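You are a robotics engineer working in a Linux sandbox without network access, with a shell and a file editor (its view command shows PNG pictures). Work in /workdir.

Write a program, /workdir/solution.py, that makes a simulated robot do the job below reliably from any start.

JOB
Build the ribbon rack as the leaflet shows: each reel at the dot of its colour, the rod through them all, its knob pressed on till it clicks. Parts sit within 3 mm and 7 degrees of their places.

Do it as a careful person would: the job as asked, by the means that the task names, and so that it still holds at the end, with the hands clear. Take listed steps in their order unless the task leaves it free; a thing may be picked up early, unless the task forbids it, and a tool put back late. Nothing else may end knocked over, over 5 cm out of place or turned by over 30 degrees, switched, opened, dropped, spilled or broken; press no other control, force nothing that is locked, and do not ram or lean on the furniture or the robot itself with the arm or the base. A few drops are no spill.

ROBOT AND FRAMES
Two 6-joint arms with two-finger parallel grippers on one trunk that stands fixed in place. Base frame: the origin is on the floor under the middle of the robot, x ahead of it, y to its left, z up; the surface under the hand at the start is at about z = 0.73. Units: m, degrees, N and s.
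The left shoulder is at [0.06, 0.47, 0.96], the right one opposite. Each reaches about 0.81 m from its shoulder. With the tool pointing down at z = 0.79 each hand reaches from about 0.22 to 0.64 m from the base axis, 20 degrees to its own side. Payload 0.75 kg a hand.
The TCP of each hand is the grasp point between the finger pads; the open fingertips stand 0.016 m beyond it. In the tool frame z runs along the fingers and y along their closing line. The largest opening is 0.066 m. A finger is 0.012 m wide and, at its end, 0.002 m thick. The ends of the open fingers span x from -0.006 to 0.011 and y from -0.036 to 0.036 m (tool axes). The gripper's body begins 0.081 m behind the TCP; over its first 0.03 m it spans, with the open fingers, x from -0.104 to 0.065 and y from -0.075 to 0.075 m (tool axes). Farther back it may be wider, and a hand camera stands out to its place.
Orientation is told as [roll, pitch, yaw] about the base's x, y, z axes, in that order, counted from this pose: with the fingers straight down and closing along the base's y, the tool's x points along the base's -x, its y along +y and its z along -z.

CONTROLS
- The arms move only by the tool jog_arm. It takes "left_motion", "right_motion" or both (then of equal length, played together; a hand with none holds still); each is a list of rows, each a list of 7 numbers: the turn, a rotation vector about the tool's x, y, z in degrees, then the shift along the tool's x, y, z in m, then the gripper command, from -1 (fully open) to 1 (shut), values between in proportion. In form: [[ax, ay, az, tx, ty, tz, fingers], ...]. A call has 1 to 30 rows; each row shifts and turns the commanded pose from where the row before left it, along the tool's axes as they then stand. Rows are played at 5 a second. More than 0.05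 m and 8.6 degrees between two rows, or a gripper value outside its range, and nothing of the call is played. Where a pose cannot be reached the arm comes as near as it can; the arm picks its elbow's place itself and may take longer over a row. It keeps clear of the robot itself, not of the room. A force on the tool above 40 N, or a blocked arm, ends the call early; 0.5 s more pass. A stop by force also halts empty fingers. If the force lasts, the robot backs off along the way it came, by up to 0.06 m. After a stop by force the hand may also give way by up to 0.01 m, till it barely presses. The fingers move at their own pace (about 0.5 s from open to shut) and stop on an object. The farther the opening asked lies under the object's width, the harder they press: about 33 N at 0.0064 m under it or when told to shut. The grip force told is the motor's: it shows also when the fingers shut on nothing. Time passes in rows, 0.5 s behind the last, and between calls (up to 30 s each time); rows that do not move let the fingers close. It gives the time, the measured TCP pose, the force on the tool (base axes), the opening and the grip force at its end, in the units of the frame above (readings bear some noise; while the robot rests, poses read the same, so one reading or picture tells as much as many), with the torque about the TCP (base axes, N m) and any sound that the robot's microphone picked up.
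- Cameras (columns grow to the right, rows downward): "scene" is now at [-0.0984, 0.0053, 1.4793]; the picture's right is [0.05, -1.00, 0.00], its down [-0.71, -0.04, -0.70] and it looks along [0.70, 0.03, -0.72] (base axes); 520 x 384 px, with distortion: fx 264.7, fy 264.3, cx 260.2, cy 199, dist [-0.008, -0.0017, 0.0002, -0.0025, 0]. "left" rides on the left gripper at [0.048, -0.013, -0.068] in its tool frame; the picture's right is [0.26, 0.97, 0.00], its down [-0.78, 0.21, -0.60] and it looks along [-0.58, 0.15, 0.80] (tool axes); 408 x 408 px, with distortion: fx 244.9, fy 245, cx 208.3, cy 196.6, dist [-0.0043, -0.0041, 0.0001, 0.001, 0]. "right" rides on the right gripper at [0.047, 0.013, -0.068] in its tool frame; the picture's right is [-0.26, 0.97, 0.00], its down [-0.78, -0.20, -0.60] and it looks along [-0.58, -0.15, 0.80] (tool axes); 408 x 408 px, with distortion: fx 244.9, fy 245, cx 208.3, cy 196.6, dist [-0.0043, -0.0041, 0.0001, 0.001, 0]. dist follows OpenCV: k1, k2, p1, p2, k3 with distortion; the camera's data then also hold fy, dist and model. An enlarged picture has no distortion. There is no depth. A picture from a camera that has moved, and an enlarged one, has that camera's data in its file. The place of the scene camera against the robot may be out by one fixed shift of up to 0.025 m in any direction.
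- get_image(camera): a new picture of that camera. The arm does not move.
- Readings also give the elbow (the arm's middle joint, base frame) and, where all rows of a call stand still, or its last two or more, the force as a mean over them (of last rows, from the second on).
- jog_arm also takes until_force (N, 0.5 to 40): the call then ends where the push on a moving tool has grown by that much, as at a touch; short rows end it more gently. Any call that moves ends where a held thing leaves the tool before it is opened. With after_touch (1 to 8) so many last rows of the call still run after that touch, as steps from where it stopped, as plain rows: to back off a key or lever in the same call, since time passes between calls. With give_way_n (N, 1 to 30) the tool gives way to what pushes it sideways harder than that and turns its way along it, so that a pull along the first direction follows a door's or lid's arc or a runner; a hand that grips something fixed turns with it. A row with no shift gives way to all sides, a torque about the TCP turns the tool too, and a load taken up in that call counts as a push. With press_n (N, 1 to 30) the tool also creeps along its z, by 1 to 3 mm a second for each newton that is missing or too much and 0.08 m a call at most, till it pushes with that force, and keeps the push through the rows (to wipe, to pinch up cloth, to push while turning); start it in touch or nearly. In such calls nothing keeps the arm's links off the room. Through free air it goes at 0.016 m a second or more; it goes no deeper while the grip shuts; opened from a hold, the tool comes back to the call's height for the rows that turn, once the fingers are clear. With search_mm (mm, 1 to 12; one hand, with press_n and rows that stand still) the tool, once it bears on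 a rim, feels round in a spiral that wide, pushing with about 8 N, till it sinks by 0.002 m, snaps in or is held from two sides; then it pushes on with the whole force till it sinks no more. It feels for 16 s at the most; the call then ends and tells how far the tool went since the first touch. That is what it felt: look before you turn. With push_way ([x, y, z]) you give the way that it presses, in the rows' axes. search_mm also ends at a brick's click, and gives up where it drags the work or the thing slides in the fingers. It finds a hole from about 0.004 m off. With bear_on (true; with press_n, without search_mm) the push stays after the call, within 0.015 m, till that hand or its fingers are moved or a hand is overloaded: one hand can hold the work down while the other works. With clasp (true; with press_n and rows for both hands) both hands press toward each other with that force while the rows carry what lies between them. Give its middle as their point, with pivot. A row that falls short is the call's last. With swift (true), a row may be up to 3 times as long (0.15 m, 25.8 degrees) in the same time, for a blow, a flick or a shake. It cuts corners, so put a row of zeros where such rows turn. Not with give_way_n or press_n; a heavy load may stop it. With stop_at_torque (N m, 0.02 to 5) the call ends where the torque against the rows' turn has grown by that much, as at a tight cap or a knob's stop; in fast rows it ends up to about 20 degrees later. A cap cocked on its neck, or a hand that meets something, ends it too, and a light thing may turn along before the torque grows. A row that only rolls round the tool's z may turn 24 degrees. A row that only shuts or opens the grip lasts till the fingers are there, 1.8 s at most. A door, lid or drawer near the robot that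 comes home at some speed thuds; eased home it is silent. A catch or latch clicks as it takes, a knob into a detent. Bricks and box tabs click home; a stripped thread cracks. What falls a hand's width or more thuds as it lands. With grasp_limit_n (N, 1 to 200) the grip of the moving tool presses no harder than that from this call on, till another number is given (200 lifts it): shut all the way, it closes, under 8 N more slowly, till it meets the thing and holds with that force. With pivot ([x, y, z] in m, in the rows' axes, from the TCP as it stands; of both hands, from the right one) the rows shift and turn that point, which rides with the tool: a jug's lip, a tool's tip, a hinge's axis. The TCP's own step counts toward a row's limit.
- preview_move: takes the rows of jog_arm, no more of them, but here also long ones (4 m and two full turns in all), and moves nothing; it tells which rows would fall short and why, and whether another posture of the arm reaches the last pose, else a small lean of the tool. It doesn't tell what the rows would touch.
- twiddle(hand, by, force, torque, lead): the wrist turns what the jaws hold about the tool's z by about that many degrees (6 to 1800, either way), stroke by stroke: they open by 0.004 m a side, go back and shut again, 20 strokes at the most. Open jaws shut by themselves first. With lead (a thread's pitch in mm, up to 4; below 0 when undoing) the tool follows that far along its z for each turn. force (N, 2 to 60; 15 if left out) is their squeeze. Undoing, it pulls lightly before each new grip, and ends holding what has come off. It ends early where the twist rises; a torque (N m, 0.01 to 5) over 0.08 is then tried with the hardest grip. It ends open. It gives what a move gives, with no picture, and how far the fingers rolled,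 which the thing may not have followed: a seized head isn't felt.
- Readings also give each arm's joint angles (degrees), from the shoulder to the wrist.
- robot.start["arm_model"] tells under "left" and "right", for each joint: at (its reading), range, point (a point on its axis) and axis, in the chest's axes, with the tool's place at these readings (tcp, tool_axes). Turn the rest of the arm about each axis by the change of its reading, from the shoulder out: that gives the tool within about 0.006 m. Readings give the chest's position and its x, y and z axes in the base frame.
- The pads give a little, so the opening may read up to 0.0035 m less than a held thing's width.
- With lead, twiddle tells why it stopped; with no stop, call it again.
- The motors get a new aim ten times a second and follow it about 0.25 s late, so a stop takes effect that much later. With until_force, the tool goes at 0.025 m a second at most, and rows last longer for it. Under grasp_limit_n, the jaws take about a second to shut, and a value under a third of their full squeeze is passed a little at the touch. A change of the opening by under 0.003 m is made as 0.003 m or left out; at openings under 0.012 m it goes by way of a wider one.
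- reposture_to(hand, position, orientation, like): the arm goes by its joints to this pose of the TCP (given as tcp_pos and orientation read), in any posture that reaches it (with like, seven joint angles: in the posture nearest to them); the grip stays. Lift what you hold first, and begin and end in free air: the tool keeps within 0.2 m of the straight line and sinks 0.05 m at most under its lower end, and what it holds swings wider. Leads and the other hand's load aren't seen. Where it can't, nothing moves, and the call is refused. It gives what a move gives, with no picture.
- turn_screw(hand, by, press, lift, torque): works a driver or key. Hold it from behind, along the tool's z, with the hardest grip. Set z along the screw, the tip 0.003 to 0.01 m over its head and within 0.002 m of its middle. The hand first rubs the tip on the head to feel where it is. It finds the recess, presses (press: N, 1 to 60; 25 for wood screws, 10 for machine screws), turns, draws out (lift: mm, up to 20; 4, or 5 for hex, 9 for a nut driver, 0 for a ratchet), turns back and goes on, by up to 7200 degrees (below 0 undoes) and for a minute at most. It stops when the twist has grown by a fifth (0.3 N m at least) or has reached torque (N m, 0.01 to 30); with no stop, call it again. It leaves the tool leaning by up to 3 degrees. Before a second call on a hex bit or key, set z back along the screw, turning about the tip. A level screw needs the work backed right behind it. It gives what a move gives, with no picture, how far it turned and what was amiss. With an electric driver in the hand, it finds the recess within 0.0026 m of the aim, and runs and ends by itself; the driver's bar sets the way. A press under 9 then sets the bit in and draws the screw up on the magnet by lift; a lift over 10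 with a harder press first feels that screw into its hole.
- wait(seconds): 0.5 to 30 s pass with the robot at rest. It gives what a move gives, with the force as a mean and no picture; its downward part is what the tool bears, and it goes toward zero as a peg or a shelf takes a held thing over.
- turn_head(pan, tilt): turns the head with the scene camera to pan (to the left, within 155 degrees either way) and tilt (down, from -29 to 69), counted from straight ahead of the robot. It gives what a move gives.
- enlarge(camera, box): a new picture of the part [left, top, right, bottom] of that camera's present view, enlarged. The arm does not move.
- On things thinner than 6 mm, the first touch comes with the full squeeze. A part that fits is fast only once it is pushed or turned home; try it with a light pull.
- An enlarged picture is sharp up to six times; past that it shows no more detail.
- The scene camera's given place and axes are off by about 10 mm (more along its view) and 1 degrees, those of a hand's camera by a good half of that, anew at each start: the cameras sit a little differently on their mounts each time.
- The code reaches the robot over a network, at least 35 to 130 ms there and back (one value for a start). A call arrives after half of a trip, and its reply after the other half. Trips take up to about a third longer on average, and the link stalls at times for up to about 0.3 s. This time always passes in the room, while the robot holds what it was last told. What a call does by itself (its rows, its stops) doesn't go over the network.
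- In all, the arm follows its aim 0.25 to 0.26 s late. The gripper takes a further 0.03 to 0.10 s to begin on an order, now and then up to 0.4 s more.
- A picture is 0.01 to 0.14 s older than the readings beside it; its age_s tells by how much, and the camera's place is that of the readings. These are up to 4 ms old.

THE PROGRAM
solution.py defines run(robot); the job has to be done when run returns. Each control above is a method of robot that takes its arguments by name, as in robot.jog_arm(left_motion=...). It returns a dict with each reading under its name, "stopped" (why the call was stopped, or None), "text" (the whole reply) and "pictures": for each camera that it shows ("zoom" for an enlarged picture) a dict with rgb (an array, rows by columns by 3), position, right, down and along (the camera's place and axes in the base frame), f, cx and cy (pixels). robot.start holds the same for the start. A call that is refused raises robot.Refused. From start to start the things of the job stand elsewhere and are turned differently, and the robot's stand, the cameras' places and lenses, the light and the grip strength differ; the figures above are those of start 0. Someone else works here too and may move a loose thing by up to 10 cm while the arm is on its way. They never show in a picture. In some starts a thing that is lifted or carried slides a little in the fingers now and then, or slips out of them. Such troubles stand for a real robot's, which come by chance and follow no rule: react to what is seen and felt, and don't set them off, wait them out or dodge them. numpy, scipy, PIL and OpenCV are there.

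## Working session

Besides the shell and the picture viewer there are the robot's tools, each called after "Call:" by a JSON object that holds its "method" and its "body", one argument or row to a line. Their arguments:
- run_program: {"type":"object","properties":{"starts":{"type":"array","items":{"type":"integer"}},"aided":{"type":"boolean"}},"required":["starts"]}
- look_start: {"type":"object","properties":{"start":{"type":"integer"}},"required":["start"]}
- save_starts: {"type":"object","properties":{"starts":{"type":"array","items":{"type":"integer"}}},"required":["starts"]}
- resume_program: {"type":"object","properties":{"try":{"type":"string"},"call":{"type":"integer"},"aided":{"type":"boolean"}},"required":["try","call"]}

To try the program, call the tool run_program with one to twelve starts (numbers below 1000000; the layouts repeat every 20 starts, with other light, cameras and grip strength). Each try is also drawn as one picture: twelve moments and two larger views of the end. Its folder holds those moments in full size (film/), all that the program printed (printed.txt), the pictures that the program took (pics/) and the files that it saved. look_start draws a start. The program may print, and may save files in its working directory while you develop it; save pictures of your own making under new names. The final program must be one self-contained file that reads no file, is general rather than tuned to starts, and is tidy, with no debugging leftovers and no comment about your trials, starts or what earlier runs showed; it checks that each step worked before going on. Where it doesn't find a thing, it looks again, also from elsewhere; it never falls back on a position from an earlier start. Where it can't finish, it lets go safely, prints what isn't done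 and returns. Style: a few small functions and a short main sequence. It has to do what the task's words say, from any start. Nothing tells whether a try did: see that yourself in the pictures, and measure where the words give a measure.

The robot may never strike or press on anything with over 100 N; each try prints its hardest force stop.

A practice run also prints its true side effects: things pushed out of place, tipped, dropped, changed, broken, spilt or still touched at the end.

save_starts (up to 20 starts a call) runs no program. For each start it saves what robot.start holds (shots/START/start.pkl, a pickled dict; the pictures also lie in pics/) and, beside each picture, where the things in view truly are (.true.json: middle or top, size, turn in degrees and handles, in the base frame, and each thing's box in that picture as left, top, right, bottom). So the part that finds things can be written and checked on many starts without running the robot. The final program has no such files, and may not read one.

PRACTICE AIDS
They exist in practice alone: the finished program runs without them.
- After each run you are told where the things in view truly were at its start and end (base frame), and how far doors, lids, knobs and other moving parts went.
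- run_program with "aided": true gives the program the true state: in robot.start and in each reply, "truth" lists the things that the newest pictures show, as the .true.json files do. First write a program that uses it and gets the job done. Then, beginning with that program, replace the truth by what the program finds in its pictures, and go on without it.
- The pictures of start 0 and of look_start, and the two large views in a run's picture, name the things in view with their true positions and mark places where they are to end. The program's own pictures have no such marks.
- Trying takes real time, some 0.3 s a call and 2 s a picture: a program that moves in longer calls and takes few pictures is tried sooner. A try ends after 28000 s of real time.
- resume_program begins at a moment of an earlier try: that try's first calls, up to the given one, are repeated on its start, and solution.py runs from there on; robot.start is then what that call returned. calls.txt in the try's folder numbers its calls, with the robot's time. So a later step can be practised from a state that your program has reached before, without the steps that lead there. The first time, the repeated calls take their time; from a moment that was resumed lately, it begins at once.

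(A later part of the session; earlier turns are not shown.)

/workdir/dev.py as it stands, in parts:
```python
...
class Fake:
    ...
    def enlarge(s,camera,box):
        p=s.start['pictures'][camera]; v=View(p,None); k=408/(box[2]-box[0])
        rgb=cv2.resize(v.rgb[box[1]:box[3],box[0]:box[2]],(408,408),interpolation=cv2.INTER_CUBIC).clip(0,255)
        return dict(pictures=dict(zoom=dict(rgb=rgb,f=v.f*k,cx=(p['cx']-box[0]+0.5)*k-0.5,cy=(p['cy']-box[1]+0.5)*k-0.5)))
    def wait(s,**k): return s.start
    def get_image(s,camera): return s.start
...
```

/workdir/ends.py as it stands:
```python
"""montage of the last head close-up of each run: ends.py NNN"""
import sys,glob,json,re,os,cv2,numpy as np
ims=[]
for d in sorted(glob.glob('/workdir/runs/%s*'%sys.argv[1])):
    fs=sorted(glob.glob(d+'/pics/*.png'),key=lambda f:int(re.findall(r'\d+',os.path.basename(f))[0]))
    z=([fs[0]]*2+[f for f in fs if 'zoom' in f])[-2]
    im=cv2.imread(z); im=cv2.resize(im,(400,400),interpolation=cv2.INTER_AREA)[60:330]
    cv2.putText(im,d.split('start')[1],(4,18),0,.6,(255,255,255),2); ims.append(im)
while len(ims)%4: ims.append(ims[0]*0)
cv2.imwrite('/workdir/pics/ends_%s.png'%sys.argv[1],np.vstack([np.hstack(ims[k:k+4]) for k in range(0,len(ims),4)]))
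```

Call:
{"method": "run_program", "body": {
  "starts": [532,533,534,535,536,537,538,539,540,541,542,543]
}}

```text
start 532: the program ran to its end; ended at 1266 s after 939 calls; force stops 0; side effects: none; picture: runs/070_start532/film.png
truly, at the start (base frame, m): ribbon rack base middle [0.504, 0.026, 0.759], turned -103.0 degrees; rack end middle [0.339, -0.226, 0.766], turned -91.0 degrees; rack end middle [0.338, -0.316, 0.766], turned -91.0 degrees; rack divider middle [0.505, -0.179, 0.766], turned -91.0 degrees; rack divider middle [0.505, -0.227, 0.766], turned -91.0 degrees; rack divider middle [0.504, -0.275, 0.766], turned -91.0 degrees; rack divider middle [0.503, -0.323, 0.766], turned -91.0 degrees; rack divider middle [0.502, -0.371, 0.766], turned -91.0 degrees; ribbon reel middle [0.378, 0.329, 0.767], turned -1.0 degrees; ribbon reel middle [0.501, 0.252, 0.767], turned -1.0 degrees; ribbon reel middle [0.379, 0.403, 0.767], turned -1.0 degrees; ribbon reel middle [0.504, 0.401, 0.767], turned -1.0 degrees; ribbon reel middle [0.376, 0.254, 0.767], turned -1.0 degrees; ribbon reel middle [0.503, 0.327, 0.767], turned -1.0 degrees; reel rod middle [0.362, 0.023, 0.755], turned 179.0 degrees; guide rail middle [0.316, 0.024, 0.75], turned -91.0 degrees
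truly, at the end (base frame, m): ribbon rack base middle [0.468, 0.028, 0.759], turned -94.0 degrees; rack end middle [0.475, 0.13, 0.786], turned -93.0 degrees; rack end middle [0.462, -0.074, 0.786], turned 87.0 degrees; rack divider middle [0.473, 0.096, 0.786], turned -94.0 degrees; rack divider middle [0.471, 0.062, 0.786], turned -94.0 degrees; rack divider middle [0.469, 0.029, 0.786], turned -94.0 degrees; rack divider middle [0.466, -0.006, 0.786], turned -94.0 degrees; rack divider middle [0.464, -0.039, 0.786], turned -94.0 degrees; ribbon reel middle [0.473, 0.111, 0.799], turned 176.0 degrees; ribbon reel middle [0.472, 0.08, 0.799], turned -4.0 degrees; ribbon reel middle [0.47, 0.044, 0.799], turned 176.0 degrees; ribbon reel middle [0.468, 0.012, 0.799], turned -4.0 degrees; ribbon reel middle [0.465, -0.024, 0.799], turned -4.0 degrees; ribbon reel middle [0.462, -0.055, 0.799], turned -4.0 degrees; reel rod middle [0.469, 0.027, 0.798], turned 176.0 degrees; guide rail middle [0.518, 0.026, 0.787], turned -93.0 degrees

start 533: the program ran to its end; ended at 1074 s after 928 calls; force stops 0; side effects: none; picture: runs/070_start533/film.png
truly, at the start (base frame, m): ribbon rack base middle [0.525, -0.049, 0.759], turned -89.0 degrees; rack end middle [0.404, -0.301, 0.766], turned -89.0 degrees; rack end middle [0.406, -0.391, 0.766], turned -89.0 degrees; rack divider middle [0.568, -0.248, 0.766], turned -89.0 degrees; rack divider middle [0.569, -0.296, 0.766], turned -89.0 degrees; rack divider middle [0.57, -0.344, 0.766], turned -89.0 degrees; rack divider middle [0.571, -0.392, 0.766], turned -89.0 degrees; rack divider middle [0.572, -0.44, 0.766], turned -89.0 degrees; ribbon reel middle [0.424, 0.254, 0.767], turned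 1.0 degrees; ribbon reel middle [0.551, 0.181, 0.767], turned 1.0 degrees; ribbon reel middle [0.423, 0.329, 0.767], turned 1.0 degrees; ribbon reel middle [0.548, 0.331, 0.767], turned 1.0 degrees; ribbon reel middle [0.426, 0.179, 0.767], turned 1.0 degrees; ribbon reel middle [0.549, 0.256, 0.767], turned 1.0 degrees; reel rod middle [0.419, -0.052, 0.755], turned -179.0 degrees; guide rail middle [0.372, -0.052, 0.75], turned -89.0 degrees
truly, at the end (base frame, m): ribbon rack base middle [0.525, -0.048, 0.759], turned -89.0 degrees; rack end middle [0.524, 0.054, 0.786], turned -89.0 degrees; rack end middle [0.527, -0.15, 0.786], turned -89.0 degrees; rack divider middle [0.525, 0.02, 0.786], turned -89.0 degrees; rack divider middle [0.525, -0.014, 0.786], turned -89.0 degrees; rack divider middle [0.526, -0.048, 0.786], turned -89.0 degrees; rack divider middle [0.526, -0.082, 0.786], turned -89.0 degrees; rack divider middle [0.527, -0.116, 0.786], turned -89.0 degrees; ribbon reel middle [0.523, 0.036, 0.799], turned 1.0 degrees; ribbon reel middle [0.525, 0.005, 0.799], turned 1.0 degrees; ribbon reel middle [0.526, -0.031, 0.799], turned 1.0 degrees; ribbon reel middle [0.527, -0.066, 0.799], turned 1.0 degrees; ribbon reel middle [0.526, -0.099, 0.799], turned 1.0 degrees; ribbon reel middle [0.526, -0.131, 0.799], turned 1.0 degrees; reel rod middle [0.526, -0.049, 0.798], turned -179.0 degrees; guide rail middle [0.575, -0.046, 0.787], turned -89.0 degrees

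start 534: the program ran to its end; ended at 1166 s after 937 calls; force stops 0; side effects: none; picture: runs/070_start534/film.png
truly, at the start (base frame, m): ribbon rack base middle [0.505, 0.018, 0.759], turned -93.0 degrees; rack end middle [0.358, -0.307, 0.766], turned -90.0 degrees; rack end middle [0.359, -0.397, 0.766], turned -90.0 degrees; rack divider middle [0.523, -0.256, 0.766], turned -90.0 degrees; rack divider middle [0.523, -0.304, 0.766], turned -90.0 degrees; rack divider middle [0.523, -0.352, 0.766], turned -90.0 degrees; rack divider middle [0.524, -0.4, 0.766], turned -90.0 degrees; rack divider middle [0.524, -0.448, 0.766], turned -90.0 degrees; ribbon reel middle [0.385, 0.248, 0.767], turned 0.0 degrees; ribbon reel middle [0.51, 0.174, 0.767], turned 0.0 degrees; ribbon reel middle [0.384, 0.323, 0.767], turned 0.0 degrees; ribbon reel middle [0.509, 0.324, 0.767], turned 0.0 degrees; ribbon reel middle [0.385, 0.173, 0.767], turned 0.0 degrees; ribbon reel middle [0.51, 0.249, 0.767], turned 0.0 degrees; reel rod middle [0.376, -0.058, 0.755], turned -180.0 degrees; guide rail middle [0.329, -0.057, 0.75], turned -90.0 degrees
truly, at the end (base frame, m): ribbon rack base middle [0.476, -0.039, 0.759], turned -89.0 degrees; rack end middle [0.474, 0.063, 0.786], turned 91.0 degrees; rack end middle [0.478, -0.141, 0.786], turned -89.0 degrees; rack divider middle [0.474, 0.029, 0.786], turned -89.0 degrees; rack divider middle [0.475, -0.005, 0.786], turned -89.0 degrees; rack divider middle [0.476, -0.039, 0.786], turned -89.0 degrees; rack divider middle [0.477, -0.073, 0.786], turned -89.0 degrees; rack divider middle [0.477, -0.107, 0.786], turned -89.0 degrees; ribbon reel middle [0.474, 0.044, 0.799], turned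 -179.0 degrees; ribbon reel middle [0.475, 0.011, 0.799], turned 1.0 degrees; ribbon reel middle [0.476, -0.022, 0.799], turned 1.0 degrees; ribbon reel middle [0.475, -0.056, 0.799], turned 1.0 degrees; ribbon reel middle [0.478, -0.091, 0.799], turned 1.0 degrees; ribbon reel middle [0.477, -0.123, 0.799], turned 1.0 degrees; reel rod middle [0.476, -0.041, 0.798], turned -179.0 degrees; guide rail middle [0.526, -0.038, 0.787], turned -89.0 degrees

start 535: the program ran to its end; ended at 1255 s after 1012 calls; force stops 0; side effects: none; picture: runs/070_start535/film.png
truly, at the start (base frame, m): ribbon rack base middle [0.553, -0.004, 0.759], turned -87.0 degrees; rack end middle [0.403, -0.303, 0.766], turned -89.0 degrees; rack end middle [0.404, -0.393, 0.766], turned -89.0 degrees; rack divider middle [0.568, -0.251, 0.766], turned -89.0 degrees; rack divider middle [0.568, -0.299, 0.766], turned -89.0 degrees; rack divider middle [0.569, -0.347, 0.766], turned -89.0 degrees; rack divider middle [0.569, -0.395, 0.766], turned -89.0 degrees; rack divider middle [0.57, -0.443, 0.766], turned -89.0 degrees; ribbon reel middle [0.426, 0.252, 0.767], turned 1.0 degrees; ribbon reel middle [0.552, 0.179, 0.767], turned 1.0 degrees; ribbon reel middle [0.425, 0.327, 0.767], turned 1.0 degrees; ribbon reel middle [0.55, 0.328, 0.767], turned 1.0 degrees; ribbon reel middle [0.427, 0.177, 0.767], turned 1.0 degrees; ribbon reel middle [0.551, 0.253, 0.767], turned 1.0 degrees; reel rod middle [0.419, -0.054, 0.755], turned -179.0 degrees; guide rail middle [0.372, -0.054, 0.75], turned -89.0 degrees
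truly, at the end (base frame, m): ribbon rack base middle [0.524, -0.041, 0.759], turned -89.0 degrees; rack end middle [0.523, 0.062, 0.786], turned -89.0 degrees; rack end middle [0.525, -0.142, 0.786], turned -89.0 degrees; rack divider middle [0.524, 0.027, 0.786], turned -89.0 degrees; rack divider middle [0.524, -0.007, 0.786], turned -89.0 degrees; rack divider middle [0.524, -0.04, 0.786], turned -89.0 degrees; rack divider middle [0.525, -0.074, 0.786], turned -89.0 degrees; rack divider middle [0.525, -0.108, 0.786], turned -89.0 degrees; ribbon reel middle [0.523, 0.045, 0.799], turned 1.0 degrees; ribbon reel middle [0.524, 0.01, 0.799], turned 1.0 degrees; ribbon reel middle [0.525, -0.024, 0.799], turned 1.0 degrees; ribbon reel middle [0.525, -0.059, 0.799], turned 1.0 degrees; ribbon reel middle [0.524, -0.092, 0.799], turned 1.0 degrees; ribbon reel middle [0.524, -0.123, 0.799], turned 1.0 degrees; reel rod middle [0.525, -0.042, 0.798], turned -180.0 degrees; guide rail middle [0.574, -0.04, 0.787], turned -90.0 degrees

start 536: the program ran to its end; ended at 1133 s after 926 calls; force stops 0; side effects: none; picture: runs/070_start536/film.png
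truly, at the start (base frame, m): ribbon rack base middle [0.478, -0.038, 0.759], turned -89.0 degrees; rack end middle [0.358, -0.29, 0.766], turned -89.0 degrees; rack end middle [0.36, -0.38, 0.766], turned -89.0 degrees; rack divider middle [0.522, -0.237, 0.766], turned -89.0 degrees; rack divider middle [0.523, -0.285, 0.766], turned -89.0 degrees; rack divider middle [0.524, -0.333, 0.766], turned -89.0 degrees; rack divider middle [0.525, -0.381, 0.766], turned -89.0 degrees; rack divider middle [0.526, -0.429, 0.766], turned -89.0 degrees; ribbon reel middle [0.376, 0.265, 0.767], turned 1.0 degrees; ribbon reel middle [0.503, 0.193, 0.767], turned 1.0 degrees; ribbon reel middle [0.375, 0.34, 0.767], turned 1.0 degrees; ribbon reel middle [0.5, 0.343, 0.767], turned 1.0 degrees; ribbon reel middle [0.378, 0.19, 0.767], turned 1.0 degrees; ribbon reel middle [0.501, 0.268, 0.767], turned 1.0 degrees; reel rod middle [0.372, -0.041, 0.755], turned -179.0 degrees; guide rail middle [0.325, -0.041, 0.75], turned -89.0 degrees
truly, at the end (base frame, m): ribbon rack base middle [0.478, -0.038, 0.759], turned -89.0 degrees; rack end middle [0.475, 0.064, 0.786], turned 90.0 degrees; rack end middle [0.479, -0.14, 0.786], turned -90.0 degrees; rack divider middle [0.476, 0.031, 0.786], turned -89.0 degrees; rack divider middle [0.477, -0.003, 0.786], turned -89.0 degrees; rack divider middle [0.478, -0.037, 0.786], turned -89.0 degrees; rack divider middle [0.479, -0.071, 0.786], turned -89.0 degrees; rack divider middle [0.479, -0.106, 0.786], turned -89.0 degrees; ribbon reel middle [0.476, 0.046, 0.799], turned -179.0 degrees; ribbon reel middle [0.477, 0.012, 0.799], turned 1.0 degrees; ribbon reel middle [0.477, -0.022, 0.799], turned 1.0 degrees; ribbon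 reel middle [0.477, -0.056, 0.799], turned 1.0 degrees; ribbon reel middle [0.479, -0.089, 0.799], turned 1.0 degrees; ribbon reel middle [0.479, -0.122, 0.799], turned 2.0 degrees; reel rod middle [0.478, -0.039, 0.798], turned -179.0 degrees; guide rail middle [0.527, -0.037, 0.787], turned -89.0 degrees

start 537: the program ran to its end; ended at 1230 s after 954 calls; force stops 0; side effects: none; picture: runs/070_start537/film.png
truly, at the start (base frame, m): ribbon rack base middle [0.487, 0.054, 0.759], turned -89.0 degrees; rack end middle [0.365, -0.198, 0.766], turned -89.0 degrees; rack end middle [0.367, -0.288, 0.766], turned -89.0 degrees; rack divider middle [0.53, -0.146, 0.766], turned -89.0 degrees; rack divider middle [0.53, -0.194, 0.766], turned -89.0 degrees; rack divider middle [0.531, -0.242, 0.766], turned -89.0 degrees; rack divider middle [0.532, -0.29, 0.766], turned -89.0 degrees; rack divider middle [0.532, -0.338, 0.766], turned -89.0 degrees; ribbon reel middle [0.387, 0.357, 0.767], turned 1.0 degrees; ribbon reel middle [0.513, 0.284, 0.767], turned 1.0 degrees; ribbon reel middle [0.386, 0.432, 0.767], turned 1.0 degrees; ribbon reel middle [0.511, 0.434, 0.767], turned 1.0 degrees; ribbon reel middle [0.388, 0.282, 0.767], turned 1.0 degrees; ribbon reel middle [0.512, 0.359, 0.767], turned 1.0 degrees; reel rod middle [0.381, 0.051, 0.755], turned -179.0 degrees; guide rail middle [0.334, 0.052, 0.75], turned -89.0 degrees
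truly, at the end (base frame, m): ribbon rack base middle [0.487, 0.054, 0.759], turned -89.0 degrees; rack end middle [0.486, 0.156, 0.786], turned -90.0 degrees; rack end middle [0.488, -0.048, 0.786], turned 91.0 degrees; rack divider middle [0.486, 0.122, 0.786], turned -89.0 degrees; rack divider middle [0.487, 0.088, 0.786], turned -89.0 degrees; rack divider middle [0.487, 0.054, 0.786], turned -89.0 degrees; rack divider middle [0.488, 0.02, 0.786], turned -89.0 degrees; rack divider middle [0.488, -0.014, 0.786], turned -89.0 degrees; ribbon reel middle [0.485, 0.139, 0.799], turned -179.0 degrees; ribbon reel middle [0.486, 0.105, 0.799], turned 1.0 degrees; ribbon reel middle [0.486, 0.071, 0.799], turned -179.0 degrees; ribbon reel middle [0.487, 0.039, 0.799], turned 1.0 degrees; ribbon reel middle [0.487, 0.002, 0.799], turned 1.0 degrees; ribbon reel middle [0.488, -0.029, 0.799], turned 1.0 degrees; reel rod middle [0.487, 0.053, 0.798], turned -179.0 degrees; guide rail middle [0.537, 0.054, 0.787], turned -89.0 degrees

start 538: the program ran to its end; ended at 1110 s after 913 calls; force stops 0; side effects: none; picture: runs/070_start538/film.png
truly, at the start (base frame, m): ribbon rack base middle [0.482, -0.003, 0.759], turned -90.0 degrees; rack end middle [0.357, -0.253, 0.766], turned -90.0 degrees; rack end middle [0.357, -0.343, 0.766], turned -90.0 degrees; rack divider middle [0.522, -0.203, 0.766], turned -90.0 degrees; rack divider middle [0.522, -0.251, 0.766], turned -90.0 degrees; rack divider middle [0.522, -0.299, 0.766], turned -90.0 degrees; rack divider middle [0.522, -0.347, 0.766], turned -90.0 degrees; rack divider middle [0.522, -0.395, 0.766], turned -90.0 degrees; ribbon reel middle [0.387, 0.302, 0.767],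 turned 0.0 degrees; ribbon reel middle [0.511, 0.227, 0.767], turned 0.0 degrees; ribbon reel middle [0.387, 0.377, 0.767], turned 0.0 degrees; ribbon reel middle [0.512, 0.377, 0.767], turned 0.0 degrees; ribbon reel middle [0.386, 0.227, 0.767], turned 0.0 degrees; ribbon reel middle [0.512, 0.302, 0.767], turned 0.0 degrees; reel rod middle [0.376, -0.004, 0.755], turned 180.0 degrees; guide rail middle [0.329, -0.003, 0.75], turned -90.0 degrees
truly, at the end (base frame, m): ribbon rack base middle [0.481, -0.003, 0.759], turned -90.0 degrees; rack end middle [0.481, 0.099, 0.786], turned 90.0 degrees; rack end middle [0.481, -0.105, 0.786], turned 91.0 degrees; rack divider middle [0.481, 0.065, 0.786], turned -90.0 degrees; rack divider middle [0.481, 0.031, 0.786], turned -90.0 degrees; rack divider middle [0.481, -0.003, 0.786], turned -90.0 degrees; rack divider middle [0.481, -0.037, 0.786], turned -90.0 degrees; rack divider middle [0.481, -0.071, 0.786], turned -90.0 degrees; ribbon reel middle [0.482, 0.083, 0.799], turned -180.0 degrees; ribbon reel middle [0.482, 0.048, 0.799], turned 0.0 degrees; ribbon reel middle [0.48, 0.014, 0.799], turned 0.0 degrees; ribbon reel middle [0.48, -0.02, 0.799], turned 0.0 degrees; ribbon reel middle [0.48, -0.053, 0.799], turned 0.0 degrees; ribbon reel middle [0.482, -0.086, 0.799], turned 0.0 degrees; reel rod middle [0.481, -0.004, 0.798], turned -180.0 degrees; guide rail middle [0.53, -0.003, 0.787], turned -90.0 degrees

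start 539: the program ran to its end; ended at 1612 s after 1181 calls; force stops 0; side effects: none; picture: runs/070_start539/film.png
truly, at the start (base frame, m): ribbon rack base middle [0.549, 0.09, 0.759], turned 102.0 degrees; rack end middle [0.409, -0.196, 0.766], turned -89.0 degrees; rack end middle [0.41, -0.286, 0.766], turned -89.0 degrees; rack divider middle [0.573, -0.143, 0.766], turned -89.0 degrees; rack divider middle [0.573, -0.191, 0.766], turned -89.0 degrees; rack divider middle [0.574, -0.239, 0.766], turned -89.0 degrees; rack divider middle [0.575, -0.287, 0.766], turned -89.0 degrees; rack divider middle [0.575, -0.335, 0.766], turned -89.0 degrees; ribbon reel middle [0.431, 0.36, 0.767], turned 1.0 degrees; ribbon reel middle [0.557, 0.286, 0.767], turned 1.0 degrees; ribbon reel middle [0.43, 0.435, 0.767], turned 1.0 degrees; ribbon reel middle [0.555, 0.436, 0.767], turned 1.0 degrees; ribbon reel middle [0.432, 0.285, 0.767], turned 1.0 degrees; ribbon reel middle [0.556, 0.361, 0.767], turned 1.0 degrees; reel rod middle [0.424, 0.054, 0.755], turned -179.0 degrees; guide rail middle [0.377, 0.054, 0.75], turned -89.0 degrees
truly, at the end (base frame, m): ribbon rack base middle [0.519, 0.0, 0.759], turned 95.0 degrees; rack end middle [0.51, 0.101, 0.786], turned -86.0 degrees; rack end middle [0.527, -0.102, 0.786], turned 94.0 degrees; rack divider middle [0.513, 0.067, 0.786], turned -85.0 degrees; rack divider middle [0.516, 0.033, 0.786], turned -85.0 degrees; rack divider middle [0.519, 0.0, 0.786], turned -85.0 degrees; rack divider middle [0.522, -0.034, 0.786], turned -85.0 degrees; rack divider middle [0.525, -0.068, 0.786], turned -85.0 degrees; ribbon reel middle [0.526, -0.085, 0.799], turned 5.0 degrees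; ribbon reel middle [0.523, -0.053, 0.799], turned 5.0 degrees; ribbon reel middle [0.521, -0.019, 0.799], turned 5.0 degrees; ribbon reel middle [0.517, 0.016, 0.799], turned 5.0 degrees; ribbon reel middle [0.514, 0.05, 0.799], turned 5.0 degrees; ribbon reel middle [0.512, 0.082, 0.799], turned 5.0 degrees; reel rod middle [0.519, 0.001, 0.798], turned -175.0 degrees; guide rail middle [0.568, 0.002, 0.787], turned -85.0 degrees

start 540: the program ran to its end; ended at 1235 s after 924 calls; force stops 0; side effects: none; picture: runs/070_start540/film.png
truly, at the start (base frame, m): ribbon rack base middle [0.581, 0.029, 0.759], turned -94.0 degrees; rack end middle [0.402, -0.253, 0.766], turned -90.0 degrees; rack end middle [0.401, -0.343, 0.766], turned -90.0 degrees; rack divider middle [0.567, -0.204, 0.766], turned -90.0 degrees; rack divider middle [0.567, -0.252, 0.766], turned -90.0 degrees; rack divider middle [0.566, -0.3, 0.766], turned -90.0 degrees; rack divider middle [0.566, -0.348, 0.766], turned -90.0 degrees; rack divider middle [0.566, -0.396, 0.766], turned -90.0 degrees; ribbon reel middle [0.435, 0.302, 0.767], turned 0.0 degrees; ribbon reel middle [0.56, 0.226, 0.767], turned 0.0 degrees; ribbon reel middle [0.436, 0.377, 0.767], turned 0.0 degrees; ribbon reel middle [0.561, 0.376, 0.767], turned 0.0 degrees; ribbon reel middle [0.435, 0.227, 0.767], turned 0.0 degrees; ribbon reel middle [0.56, 0.301, 0.767], turned 0.0 degrees; reel rod middle [0.423, -0.004, 0.755], turned 180.0 degrees; guide rail middle [0.376, -0.003, 0.75], turned -90.0 degrees
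truly, at the end (base frame, m): ribbon rack base middle [0.535, 0.015, 0.759], turned -90.0 degrees; rack end middle [0.536, 0.117, 0.786], turned -91.0 degrees; rack end middle [0.534, -0.087, 0.786], turned 90.0 degrees; rack divider middle [0.535, 0.083, 0.786], turned -90.0 degrees; rack divider middle [0.535, 0.049, 0.786], turned -90.0 degrees; rack divider middle [0.535, 0.015, 0.786], turned -90.0 degrees; rack divider middle [0.535, -0.018, 0.786], turned -91.0 degrees; rack divider middle [0.535, -0.052, 0.786], turned -90.0 degrees; ribbon reel middle [0.535, 0.1, 0.799], turned 0.0 degrees; ribbon reel middle [0.536, 0.066, 0.799], turned 0.0 degrees; ribbon reel middle [0.536, 0.033, 0.799], turned 0.0 degrees; ribbon reel middle [0.534, -0.003, 0.799], turned 0.0 degrees; ribbon reel middle [0.534, -0.036, 0.799], turned 0.0 degrees; ribbon reel middle [0.536, -0.07, 0.799], turned 0.0 degrees; reel rod middle [0.534, 0.014, 0.798], turned 180.0 degrees; guide rail middle [0.585, 0.015, 0.787], turned -90.0 degrees

start 541: the program ran to its end; ended at 1239 s after 995 calls; force stops 0; side effects: none; picture: runs/070_start541/film.png
truly, at the start (base frame, m): ribbon rack base middle [0.501, 0.017, 0.759], turned 76.0 degrees; rack end middle [0.346, -0.265, 0.766], turned -90.0 degrees; rack end middle [0.346, -0.355, 0.766], turned -90.0 degrees; rack divider middle [0.51, -0.214, 0.766], turned -90.0 degrees; rack divider middle [0.511, -0.262, 0.766], turned -90.0 degrees; rack divider middle [0.511, -0.31, 0.766], turned -90.0 degrees; rack divider middle [0.511, -0.358, 0.766], turned -90.0 degrees; rack divider middle [0.511, -0.406, 0.766], turned -90.0 degrees; ribbon reel middle [0.373, 0.29, 0.767], turned 0.0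 degrees; ribbon reel middle [0.498, 0.216, 0.767], turned 0.0 degrees; ribbon reel middle [0.373, 0.365, 0.767], turned 0.0 degrees; ribbon reel middle [0.498, 0.366, 0.767], turned 0.0 degrees; ribbon reel middle [0.373, 0.215, 0.767], turned 0.0 degrees; ribbon reel middle [0.498, 0.291, 0.767], turned 0.0 degrees; reel rod middle [0.364, -0.016, 0.755], turned -180.0 degrees; guide rail middle [0.317, -0.015, 0.75], turned -90.0 degrees
truly, at the end (base frame, m): ribbon rack base middle [0.464, -0.006, 0.759], turned 90.0 degrees; rack end middle [0.464, 0.096, 0.786], turned -90.0 degrees; rack end middle [0.464, -0.108, 0.786], turned -90.0 degrees; rack divider middle [0.465, 0.062, 0.786], turned -90.0 degrees; rack divider middle [0.465, 0.028, 0.786], turned -90.0 degrees; rack divider middle [0.465, -0.006, 0.786], turned -90.0 degrees; rack divider middle [0.464, -0.04, 0.786], turned -90.0 degrees; rack divider middle [0.464, -0.074, 0.786], turned -90.0 degrees; ribbon reel middle [0.465, -0.091, 0.799], turned 0.0 degrees; ribbon reel middle [0.464, -0.059, 0.799], turned 0.0 degrees; ribbon reel middle [0.465, -0.024, 0.799], turned -180.0 degrees; ribbon reel middle [0.465, 0.011, 0.799], turned 0.0 degrees; ribbon reel middle [0.465, 0.045, 0.799], turned 0.0 degrees; ribbon reel middle [0.464, 0.077, 0.799], turned 0.0 degrees; reel rod middle [0.464, -0.004, 0.798], turned 180.0 degrees; guide rail middle [0.514, -0.006, 0.787], turned -90.0 degrees

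start 542: the program ran to its end; ended at 1104 s after 885 calls; force stops 0; side effects: none; picture: runs/070_start542/film.png
truly, at the start (base frame, m): ribbon rack base middle [0.479, -0.001, 0.759], turned -89.0 degrees; rack end middle [0.359, -0.253, 0.766], turned -89.0 degrees; rack end middle [0.361, -0.343, 0.766], turned -89.0 degrees; rack divider middle [0.523, -0.2, 0.766], turned -89.0 degrees; rack divider middle [0.524, -0.248, 0.766], turned -89.0 degrees; rack divider middle [0.525, -0.296, 0.766], turned -89.0 degrees; rack divider middle [0.526, -0.344, 0.766], turned -89.0 degrees; rack divider middle [0.527, -0.392, 0.766], turned -89.0 degrees; ribbon reel middle [0.377, 0.302, 0.767], turned 1.0 degrees; ribbon reel middle [0.504, 0.23, 0.767], turned 1.0 degrees; ribbon reel middle [0.376, 0.377, 0.767], turned 1.0 degrees; ribbon reel middle [0.501, 0.38, 0.767], turned 1.0 degrees; ribbon reel middle [0.379, 0.227, 0.767], turned 1.0 degrees; ribbon reel middle [0.502, 0.305, 0.767], turned 1.0 degrees; reel rod middle [0.373, -0.004, 0.755], turned -179.0 degrees; guide rail middle [0.326, -0.004, 0.75], turned -89.0 degrees
truly, at the end (base frame, m): ribbon rack base middle [0.479, -0.001, 0.759], turned -89.0 degrees; rack end middle [0.476, 0.101, 0.786], turned -89.0 degrees; rack end middle [0.481, -0.103, 0.786], turned -88.0 degrees; rack divider middle [0.477, 0.067, 0.786], turned -89.0 degrees; rack divider middle [0.478, 0.033, 0.786], turned -89.0 degrees; rack divider middle [0.479, -0.001, 0.786], turned -89.0 degrees; rack divider middle [0.48, -0.035, 0.786], turned -89.0 degrees; rack divider middle [0.481, -0.069, 0.786], turned -89.0 degrees; ribbon reel middle [0.477, 0.084, 0.799], turned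 -178.0 degrees; ribbon reel middle [0.478, 0.05, 0.799], turned 1.0 degrees; ribbon reel middle [0.479, 0.016, 0.799], turned -179.0 degrees; ribbon reel middle [0.478, -0.019, 0.799], turned 1.0 degrees; ribbon reel middle [0.479, -0.052, 0.799], turned 1.0 degrees; ribbon reel middle [0.481, -0.086, 0.799], turned 1.0 degrees; reel rod middle [0.479, -0.002, 0.798], turned -179.0 degrees; guide rail middle [0.529, -0.001, 0.787], turned -89.0 degrees

start 543: the program ran to its end; ended at 1372 s after 1140 calls; force stops 0; side effects: none; picture: runs/070_start543/film.png
truly, at the start (base frame, m): ribbon rack base middle [0.547, -0.148, 0.759], turned 88.0 degrees; rack end middle [0.392, -0.369, 0.766], turned -90.0 degrees; rack end middle [0.392, -0.459, 0.766], turned -90.0 degrees; rack divider middle [0.557, -0.319, 0.766], turned -90.0 degrees; rack divider middle [0.557, -0.367, 0.766], turned -90.0 degrees; rack divider middle [0.557, -0.415, 0.766], turned -90.0 degrees; rack divider middle [0.557, -0.463, 0.766], turned -90.0 degrees; rack divider middle [0.557, -0.511, 0.766], turned -90.0 degrees; ribbon reel middle [0.422, 0.186, 0.767], turned 0.0 degrees; ribbon reel middle [0.546, 0.111, 0.767], turned 0.0 degrees; ribbon reel middle [0.422, 0.261, 0.767], turned 0.0 degrees; ribbon reel middle [0.547, 0.261, 0.767], turned 0.0 degrees; ribbon reel middle [0.421, 0.111, 0.767], turned 0.0 degrees; ribbon reel middle [0.547, 0.186, 0.767], turned 0.0 degrees; reel rod middle [0.411, -0.12, 0.755], turned 180.0 degrees; guide rail middle [0.364, -0.119, 0.75], turned -90.0 degrees
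truly, at the end (base frame, m): ribbon rack base middle [0.518, -0.135, 0.759], turned 89.0 degrees; rack end middle [0.52, -0.033, 0.786], turned -91.0 degrees; rack end middle [0.517, -0.236, 0.786], turned -91.0 degrees; rack divider middle [0.52, -0.067, 0.786], turned -91.0 degrees; rack divider middle [0.519, -0.101, 0.786], turned -91.0 degrees; rack divider middle [0.519, -0.135, 0.786], turned -91.0 degrees; rack divider middle [0.518, -0.169, 0.786], turned -91.0 degrees; rack divider middle [0.518, -0.202, 0.786], turned -91.0 degrees; ribbon reel middle [0.516, -0.22, 0.799], turned -1.0 degrees; ribbon reel middle [0.517, -0.184, 0.799], turned -1.0 degrees; ribbon reel middle [0.517, -0.15, 0.799], turned -1.0 degrees; ribbon reel middle [0.518, -0.116, 0.799], turned -1.0 degrees; ribbon reel middle [0.519, -0.084, 0.799], turned 179.0 degrees; ribbon reel middle [0.521, -0.052, 0.799], turned -1.0 degrees; reel rod middle [0.519, -0.133, 0.798], turned 179.0 degrees; guide rail middle [0.568, -0.135, 0.787], turned -91.0 degrees
```

```bash
cd /workdir; for d in runs/070_*; do echo "== $d printed: [$(cat $d/printed.txt)]"; done; ls runs/070_start539; head -5 runs/070_start539/calls.txt | cut -c1-250; for d in runs/070_*; do echo $d $(grep -c -i "snap" $d/calls.txt) $(grep -c -i "held thing left" $d/calls.txt) $(grep -c -i "thud" $d/calls.txt) $(grep -c -i "swift" $d/calls.txt); done; python3 ends.py 070; cat film.py
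```

```text
== runs/070_start532 printed: []
== runs/070_start533 printed: []
== runs/070_start534 printed: []
== runs/070_start535 printed: []
== runs/070_start536 printed: []
== runs/070_start537 printed: []
== runs/070_start538 printed: []
== runs/070_start539 printed: []
== runs/070_start540 printed: []
== runs/070_start541 printed: []
== runs/070_start542 printed: []
== runs/070_start543 printed: []
calls.txt
film
film.png
pics
printed.txt
solution.py
1 1.4 s wait
2 1.5 s get_image
3 1.7 s get_image
4 1.8 s get_image
5 1.9 s get_image
runs/070_start532 0 0 0 0
runs/070_start533 0 0 0 0
runs/070_start534 0 0 0 0
runs/070_start535 0 0 0 0
runs/070_start536 0 0 0 0
runs/070_start537 0 0 0 0
runs/070_start538 0 0 0 0
runs/070_start539 0 0 0 0
runs/070_start540 0 0 0 0
runs/070_start541 0 0 0 0
runs/070_start542 0 0 0 0
runs/070_start543 0 0 0 0
"""film.py RUN t0 t1 [every] [kind]: the program's pictures between two robot times, labelled"""
import sys,glob,re,os,cv2,numpy as np
run=glob.glob(f'/workdir/runs/{sys.argv[1]}*')[0]; t0,t1=map(float,sys.argv[2:4]); every=int(sys.argv[4]) if len(sys.argv)>4 else 1; kind=sys.argv[5] if len(sys.argv)>5 else ''
calls=[l.split() for l in open(run+'/calls.txt')]
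shots=[(int(c[0]),float(c[1])) for c in calls if len(c)>3 and c[3] in('get_image','enlarge')]
fs=sorted(glob.glob(run+'/pics/*.png'),key=lambda f:int(re.findall(r'\d+',os.path.basename(f))[0]))
fs=fs[len(fs)-len(shots):]
sel=[(c,t,f) for (c,t),f in zip(shots,fs) if t0<=t<=t1 and kind in os.path.basename(f)][::every][:48]
S=int(os.environ.get('S',200)); cols=1600//S; M=np.zeros((S*((len(sel)+cols-1)//cols),S*cols,3),np.uint8)
for k,(c,t,f) in enumerate(sel):
    im=cv2.imread(f); s=S/max(im.shape[:2]); im=cv2.resize(im,None,fx=s,fy=s,interpolation=cv2.INTER_AREA)[:S,:S]
    cv2.putText(im,f'c{c} {t:.0f}s {os.path.basename(f)[:-4]}',(2,12),0,0.38,(0,255,255),1,cv2.LINE_AA)
    M[k//cols*S:k//cols*S+im.shape[0],k%cols*S:k%cols*S+im.shape[1]]=im
cv2.imwrite('/workdir/pics/film.png',M); print(len(fs),len(shots),len(sel))
```

View /workdir/pics/ends_070.png

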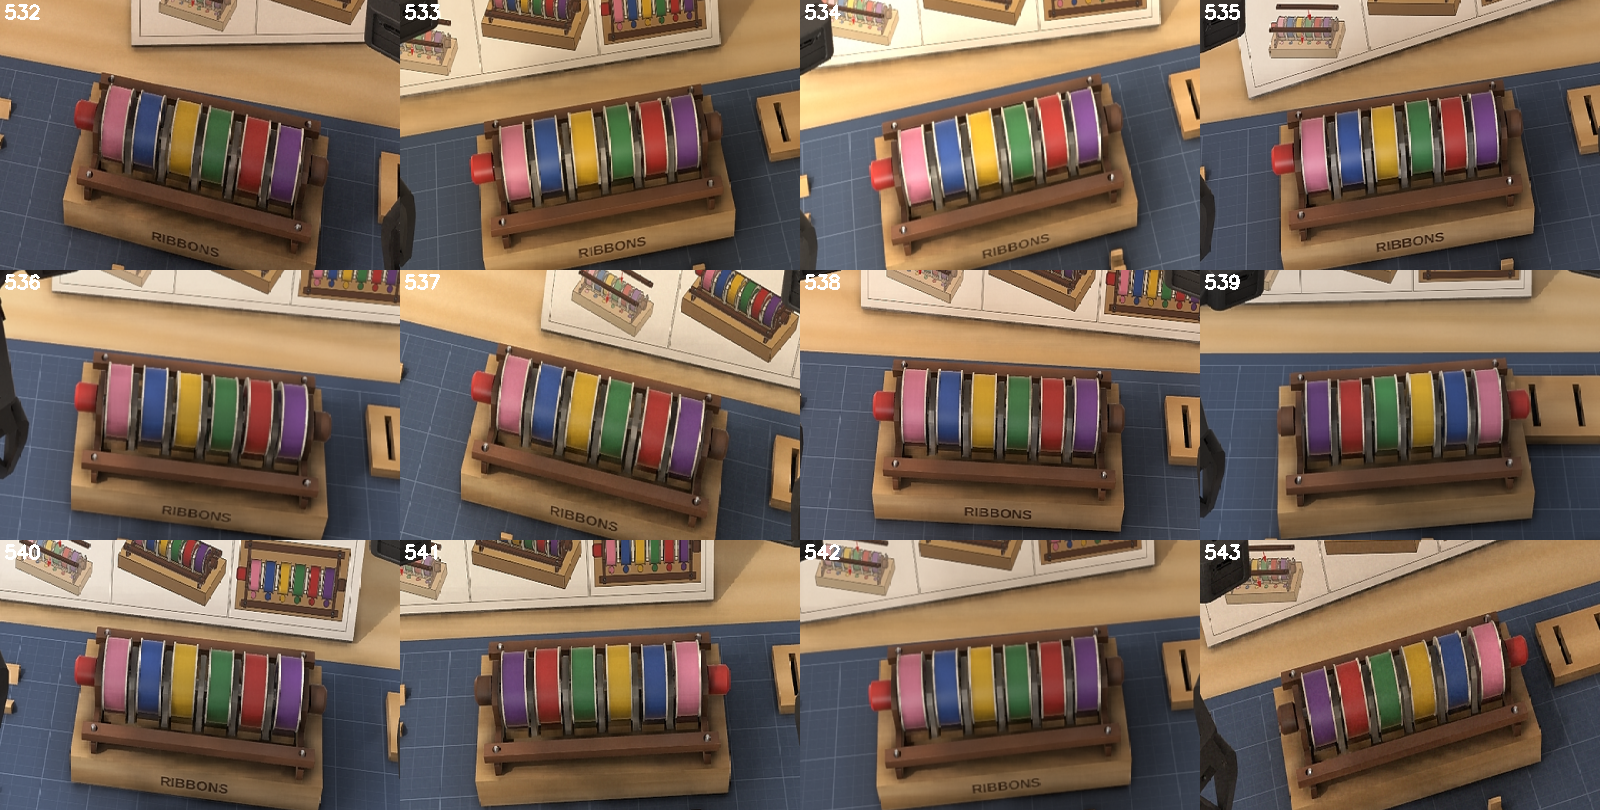

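View /workdir/runs/070_start539/film.png

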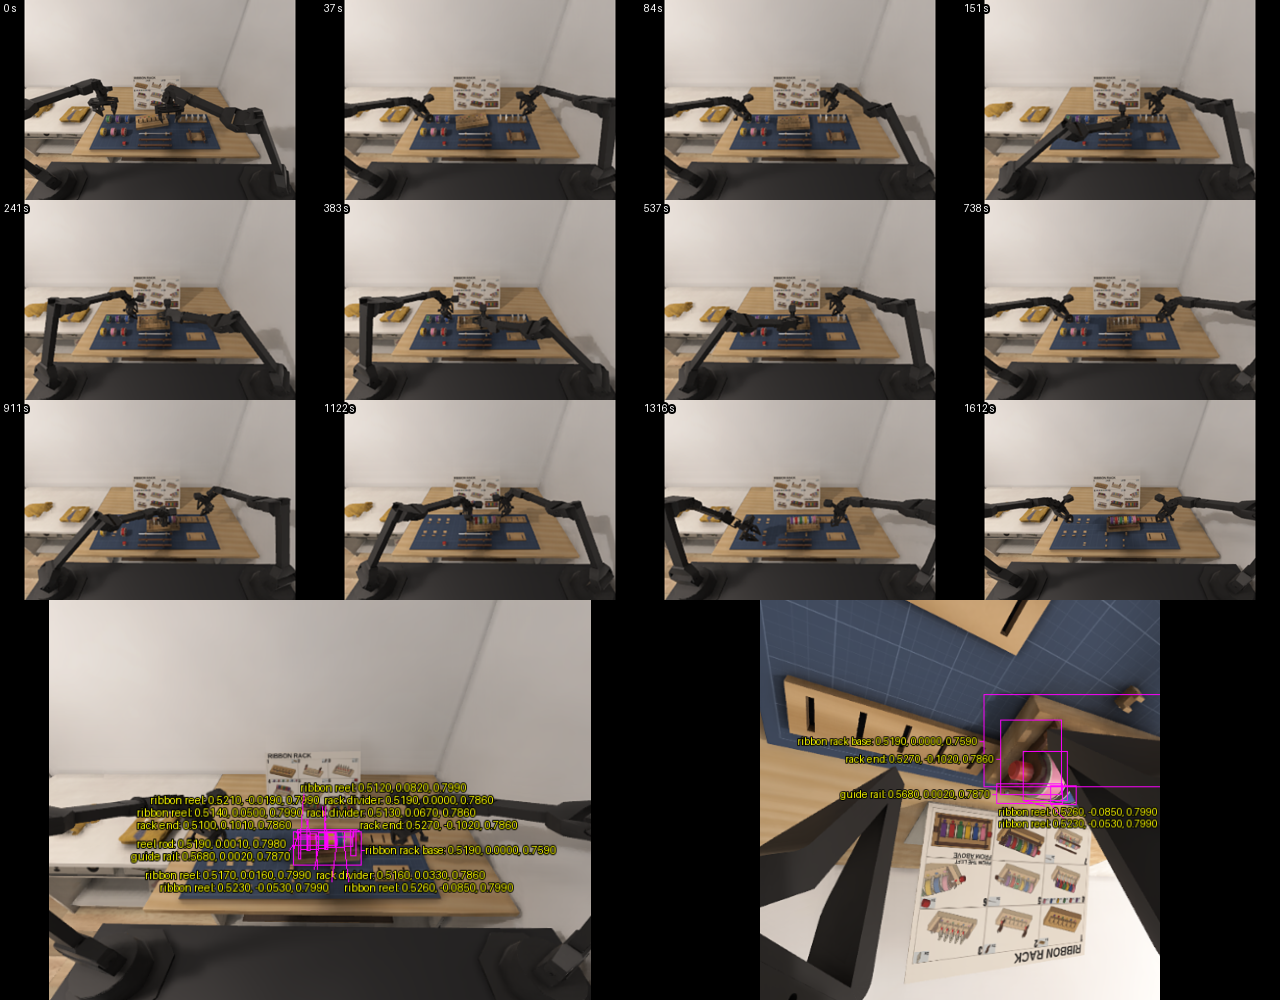

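```bash
cd /workdir; python3 film.py 070_start539 600 790 1
```

```text
444 444 37
```

View /workdir/pics/film.png

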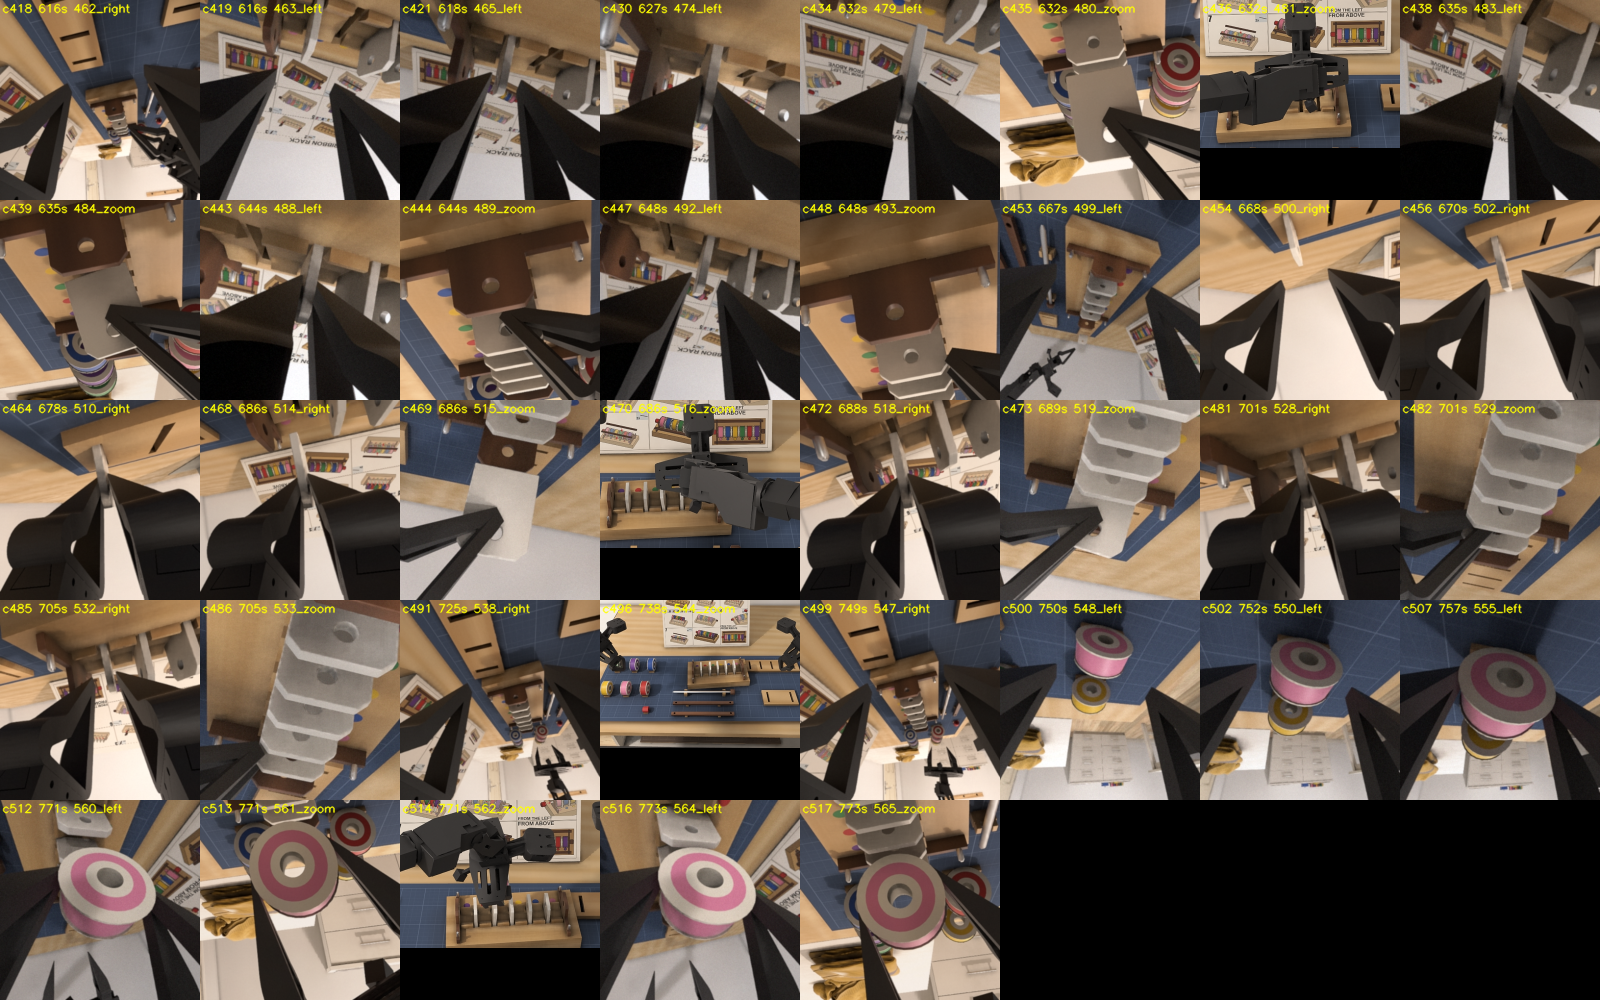

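```bash
cd /workdir; sed -n 480,500p runs/070_start539/calls.txt; ls runs/070_start539/pics | sed -n '/^53[0-9]/p' | head -30; cat > solution.py <<'E'
import numpy as np, cv2
def run(robot):
    r = robot.wait(seconds=0.5)
    for k in ('left_tcp_pos','left_orientation','left_wrist_force','left_opening','right_tcp_pos','right_orientation','right_wrist_force','right_opening'):
        print(k, robot.start.get(k), r[k])
    print([ (t['name'],t['middle']) for t in robot.start.get('truth',[]) if 'base' in t['name']])
    robot.enlarge(camera='scene', box=[200,190,400,300])
E
```

```text
480 700.6 s jog_arm
481 700.8 s get_image
482 700.9 s enlarge
483 702.5 s jog_arm
484 704.5 s jog_arm
485 704.6 s get_image
486 704.8 s enlarge
487 712.7 s jog_arm
488 714.5 s jog_arm
489 721.2 s jog_arm
490 724.6 s jog_arm
491 724.7 s get_image
492 726.8 s jog_arm
493 728.0 s jog_arm
494 731.2 s jog_arm
495 737.7 s jog_arm
496 737.9 s enlarge
497 746.2 s jog_arm
498 749.2 s jog_arm
499 749.4 s get_image
500 749.7 s get_image
532_right.json
532_right.png
533_zoom.json
533_zoom.png
538_right.json
538_right.png
```

Call:
{"method": "resume_program", "body": {
  "try": "070_start539",
  "call": 487
}}

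```text
start 539: the program ran to its end; ended at 714 s after 2 calls; force stops 0; side effects: none; picture: runs/071_start539/film.png
truly, at the start (base frame, m): ribbon rack base middle [0.549, 0.09, 0.759], turned 102.0 degrees; rack end middle [0.409, -0.196, 0.766], turned -89.0 degrees; rack end middle [0.41, -0.286, 0.766], turned -89.0 degrees; rack divider middle [0.573, -0.143, 0.766], turned -89.0 degrees; rack divider middle [0.573, -0.191, 0.766], turned -89.0 degrees; rack divider middle [0.574, -0.239, 0.766], turned -89.0 degrees; rack divider middle [0.575, -0.287, 0.766], turned -89.0 degrees; rack divider middle [0.575, -0.335, 0.766], turned -89.0 degrees; ribbon reel middle [0.431, 0.36, 0.767], turned 1.0 degrees; ribbon reel middle [0.557, 0.286, 0.767], turned 1.0 degrees; ribbon reel middle [0.43, 0.435, 0.767], turned 1.0 degrees; ribbon reel middle [0.555, 0.436, 0.767], turned 1.0 degrees; ribbon reel middle [0.432, 0.285, 0.767], turned 1.0 degrees; ribbon reel middle [0.556, 0.361, 0.767], turned 1.0 degrees; reel rod middle [0.424, 0.054, 0.755], turned -179.0 degrees; guide rail middle [0.377, 0.054, 0.75], turned -89.0 degrees
truly, at the end (base frame, m): ribbon rack base middle [0.519, 0.0, 0.759], turned 95.0 degrees; rack end middle [0.51, 0.101, 0.786], turned -85.0 degrees; rack end middle [0.528, -0.102, 0.786], turned 95.0 degrees; rack divider middle [0.513, 0.067, 0.786], turned -85.0 degrees; rack divider middle [0.516, 0.032, 0.786], turned -85.0 degrees; rack divider middle [0.519, 0.0, 0.786], turned -85.0 degrees; rack divider middle [0.522, -0.034, 0.786], turned -85.0 degrees; rack divider middle [0.525, -0.068, 0.786], turned -85.0 degrees; ribbon reel middle [0.431, 0.36, 0.767], turned 1.0 degrees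; ribbon reel middle [0.557, 0.286, 0.767], turned 1.0 degrees; ribbon reel middle [0.43, 0.435, 0.767], turned 1.0 degrees; ribbon reel middle [0.555, 0.436, 0.767], turned 1.0 degrees; ribbon reel middle [0.432, 0.285, 0.767], turned 1.0 degrees; ribbon reel middle [0.556, 0.361, 0.767], turned 1.0 degrees; reel rod middle [0.424, 0.054, 0.755], turned -179.0 degrees; guide rail middle [0.377, 0.054, 0.75], turned -89.0 degrees
left_tcp_pos [0.5042, 0.221, 0.8661] [0.5042, 0.221, 0.8661]
left_orientation [-0.6, -18.4, -86.8] [-0.6, -18.4, -86.8]
left_wrist_force [-1.0, 0.3, -0.7] [-0.3, 0.7, 0.8]
left_opening 0.0658 0.0658
right_tcp_pos [0.5353, -0.2236, 0.892] [0.535, -0.2237, 0.8923]
right_orientation [2.4, -17.9, 85.6] [2.4, -18.0, 85.6]
right_wrist_force [3.9, 0.8, 0.3] [3.6, 1.3, 0.0]
right_opening 0.0661 0.0661
[]
```

```bash
cd /workdir; cat > solution.py <<'E'
import numpy as np, cv2
def run(robot):
    def base(r): return [(t['middle'],t.get('turn')) for t in r.get('truth',[]) if 'base' in t['name']]
    r = robot.wait(seconds=0.5)
    for k in ('right_tcp_pos','right_orientation','right_wrist_force','right_opening','right_joint angles','left_tcp_pos','left_orientation'):
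        print(k, r.get(k))
    print(r['t'], base(robot.get_image(camera='scene')))
    for n in range(4):
        r = robot.wait(seconds=3)
        print(r['t'], base(robot.get_image(camera='scene')))
    for n in range(3):
        r = robot.jog_arm(right_motion=[[0,0,0,0,0,-0.01,0.4]]*3)
        print(r['t'], r['right_tcp_pos'], base(robot.get_image(camera='scene')))
    for n in range(3):
        r = robot.jog_arm(right_motion=[[0,0,0,0,-0.015,0,-1]]*3)
        print(r['t'], r['right_tcp_pos'], base(robot.get_image(camera='scene')))
E
```

```text
(no output)
```

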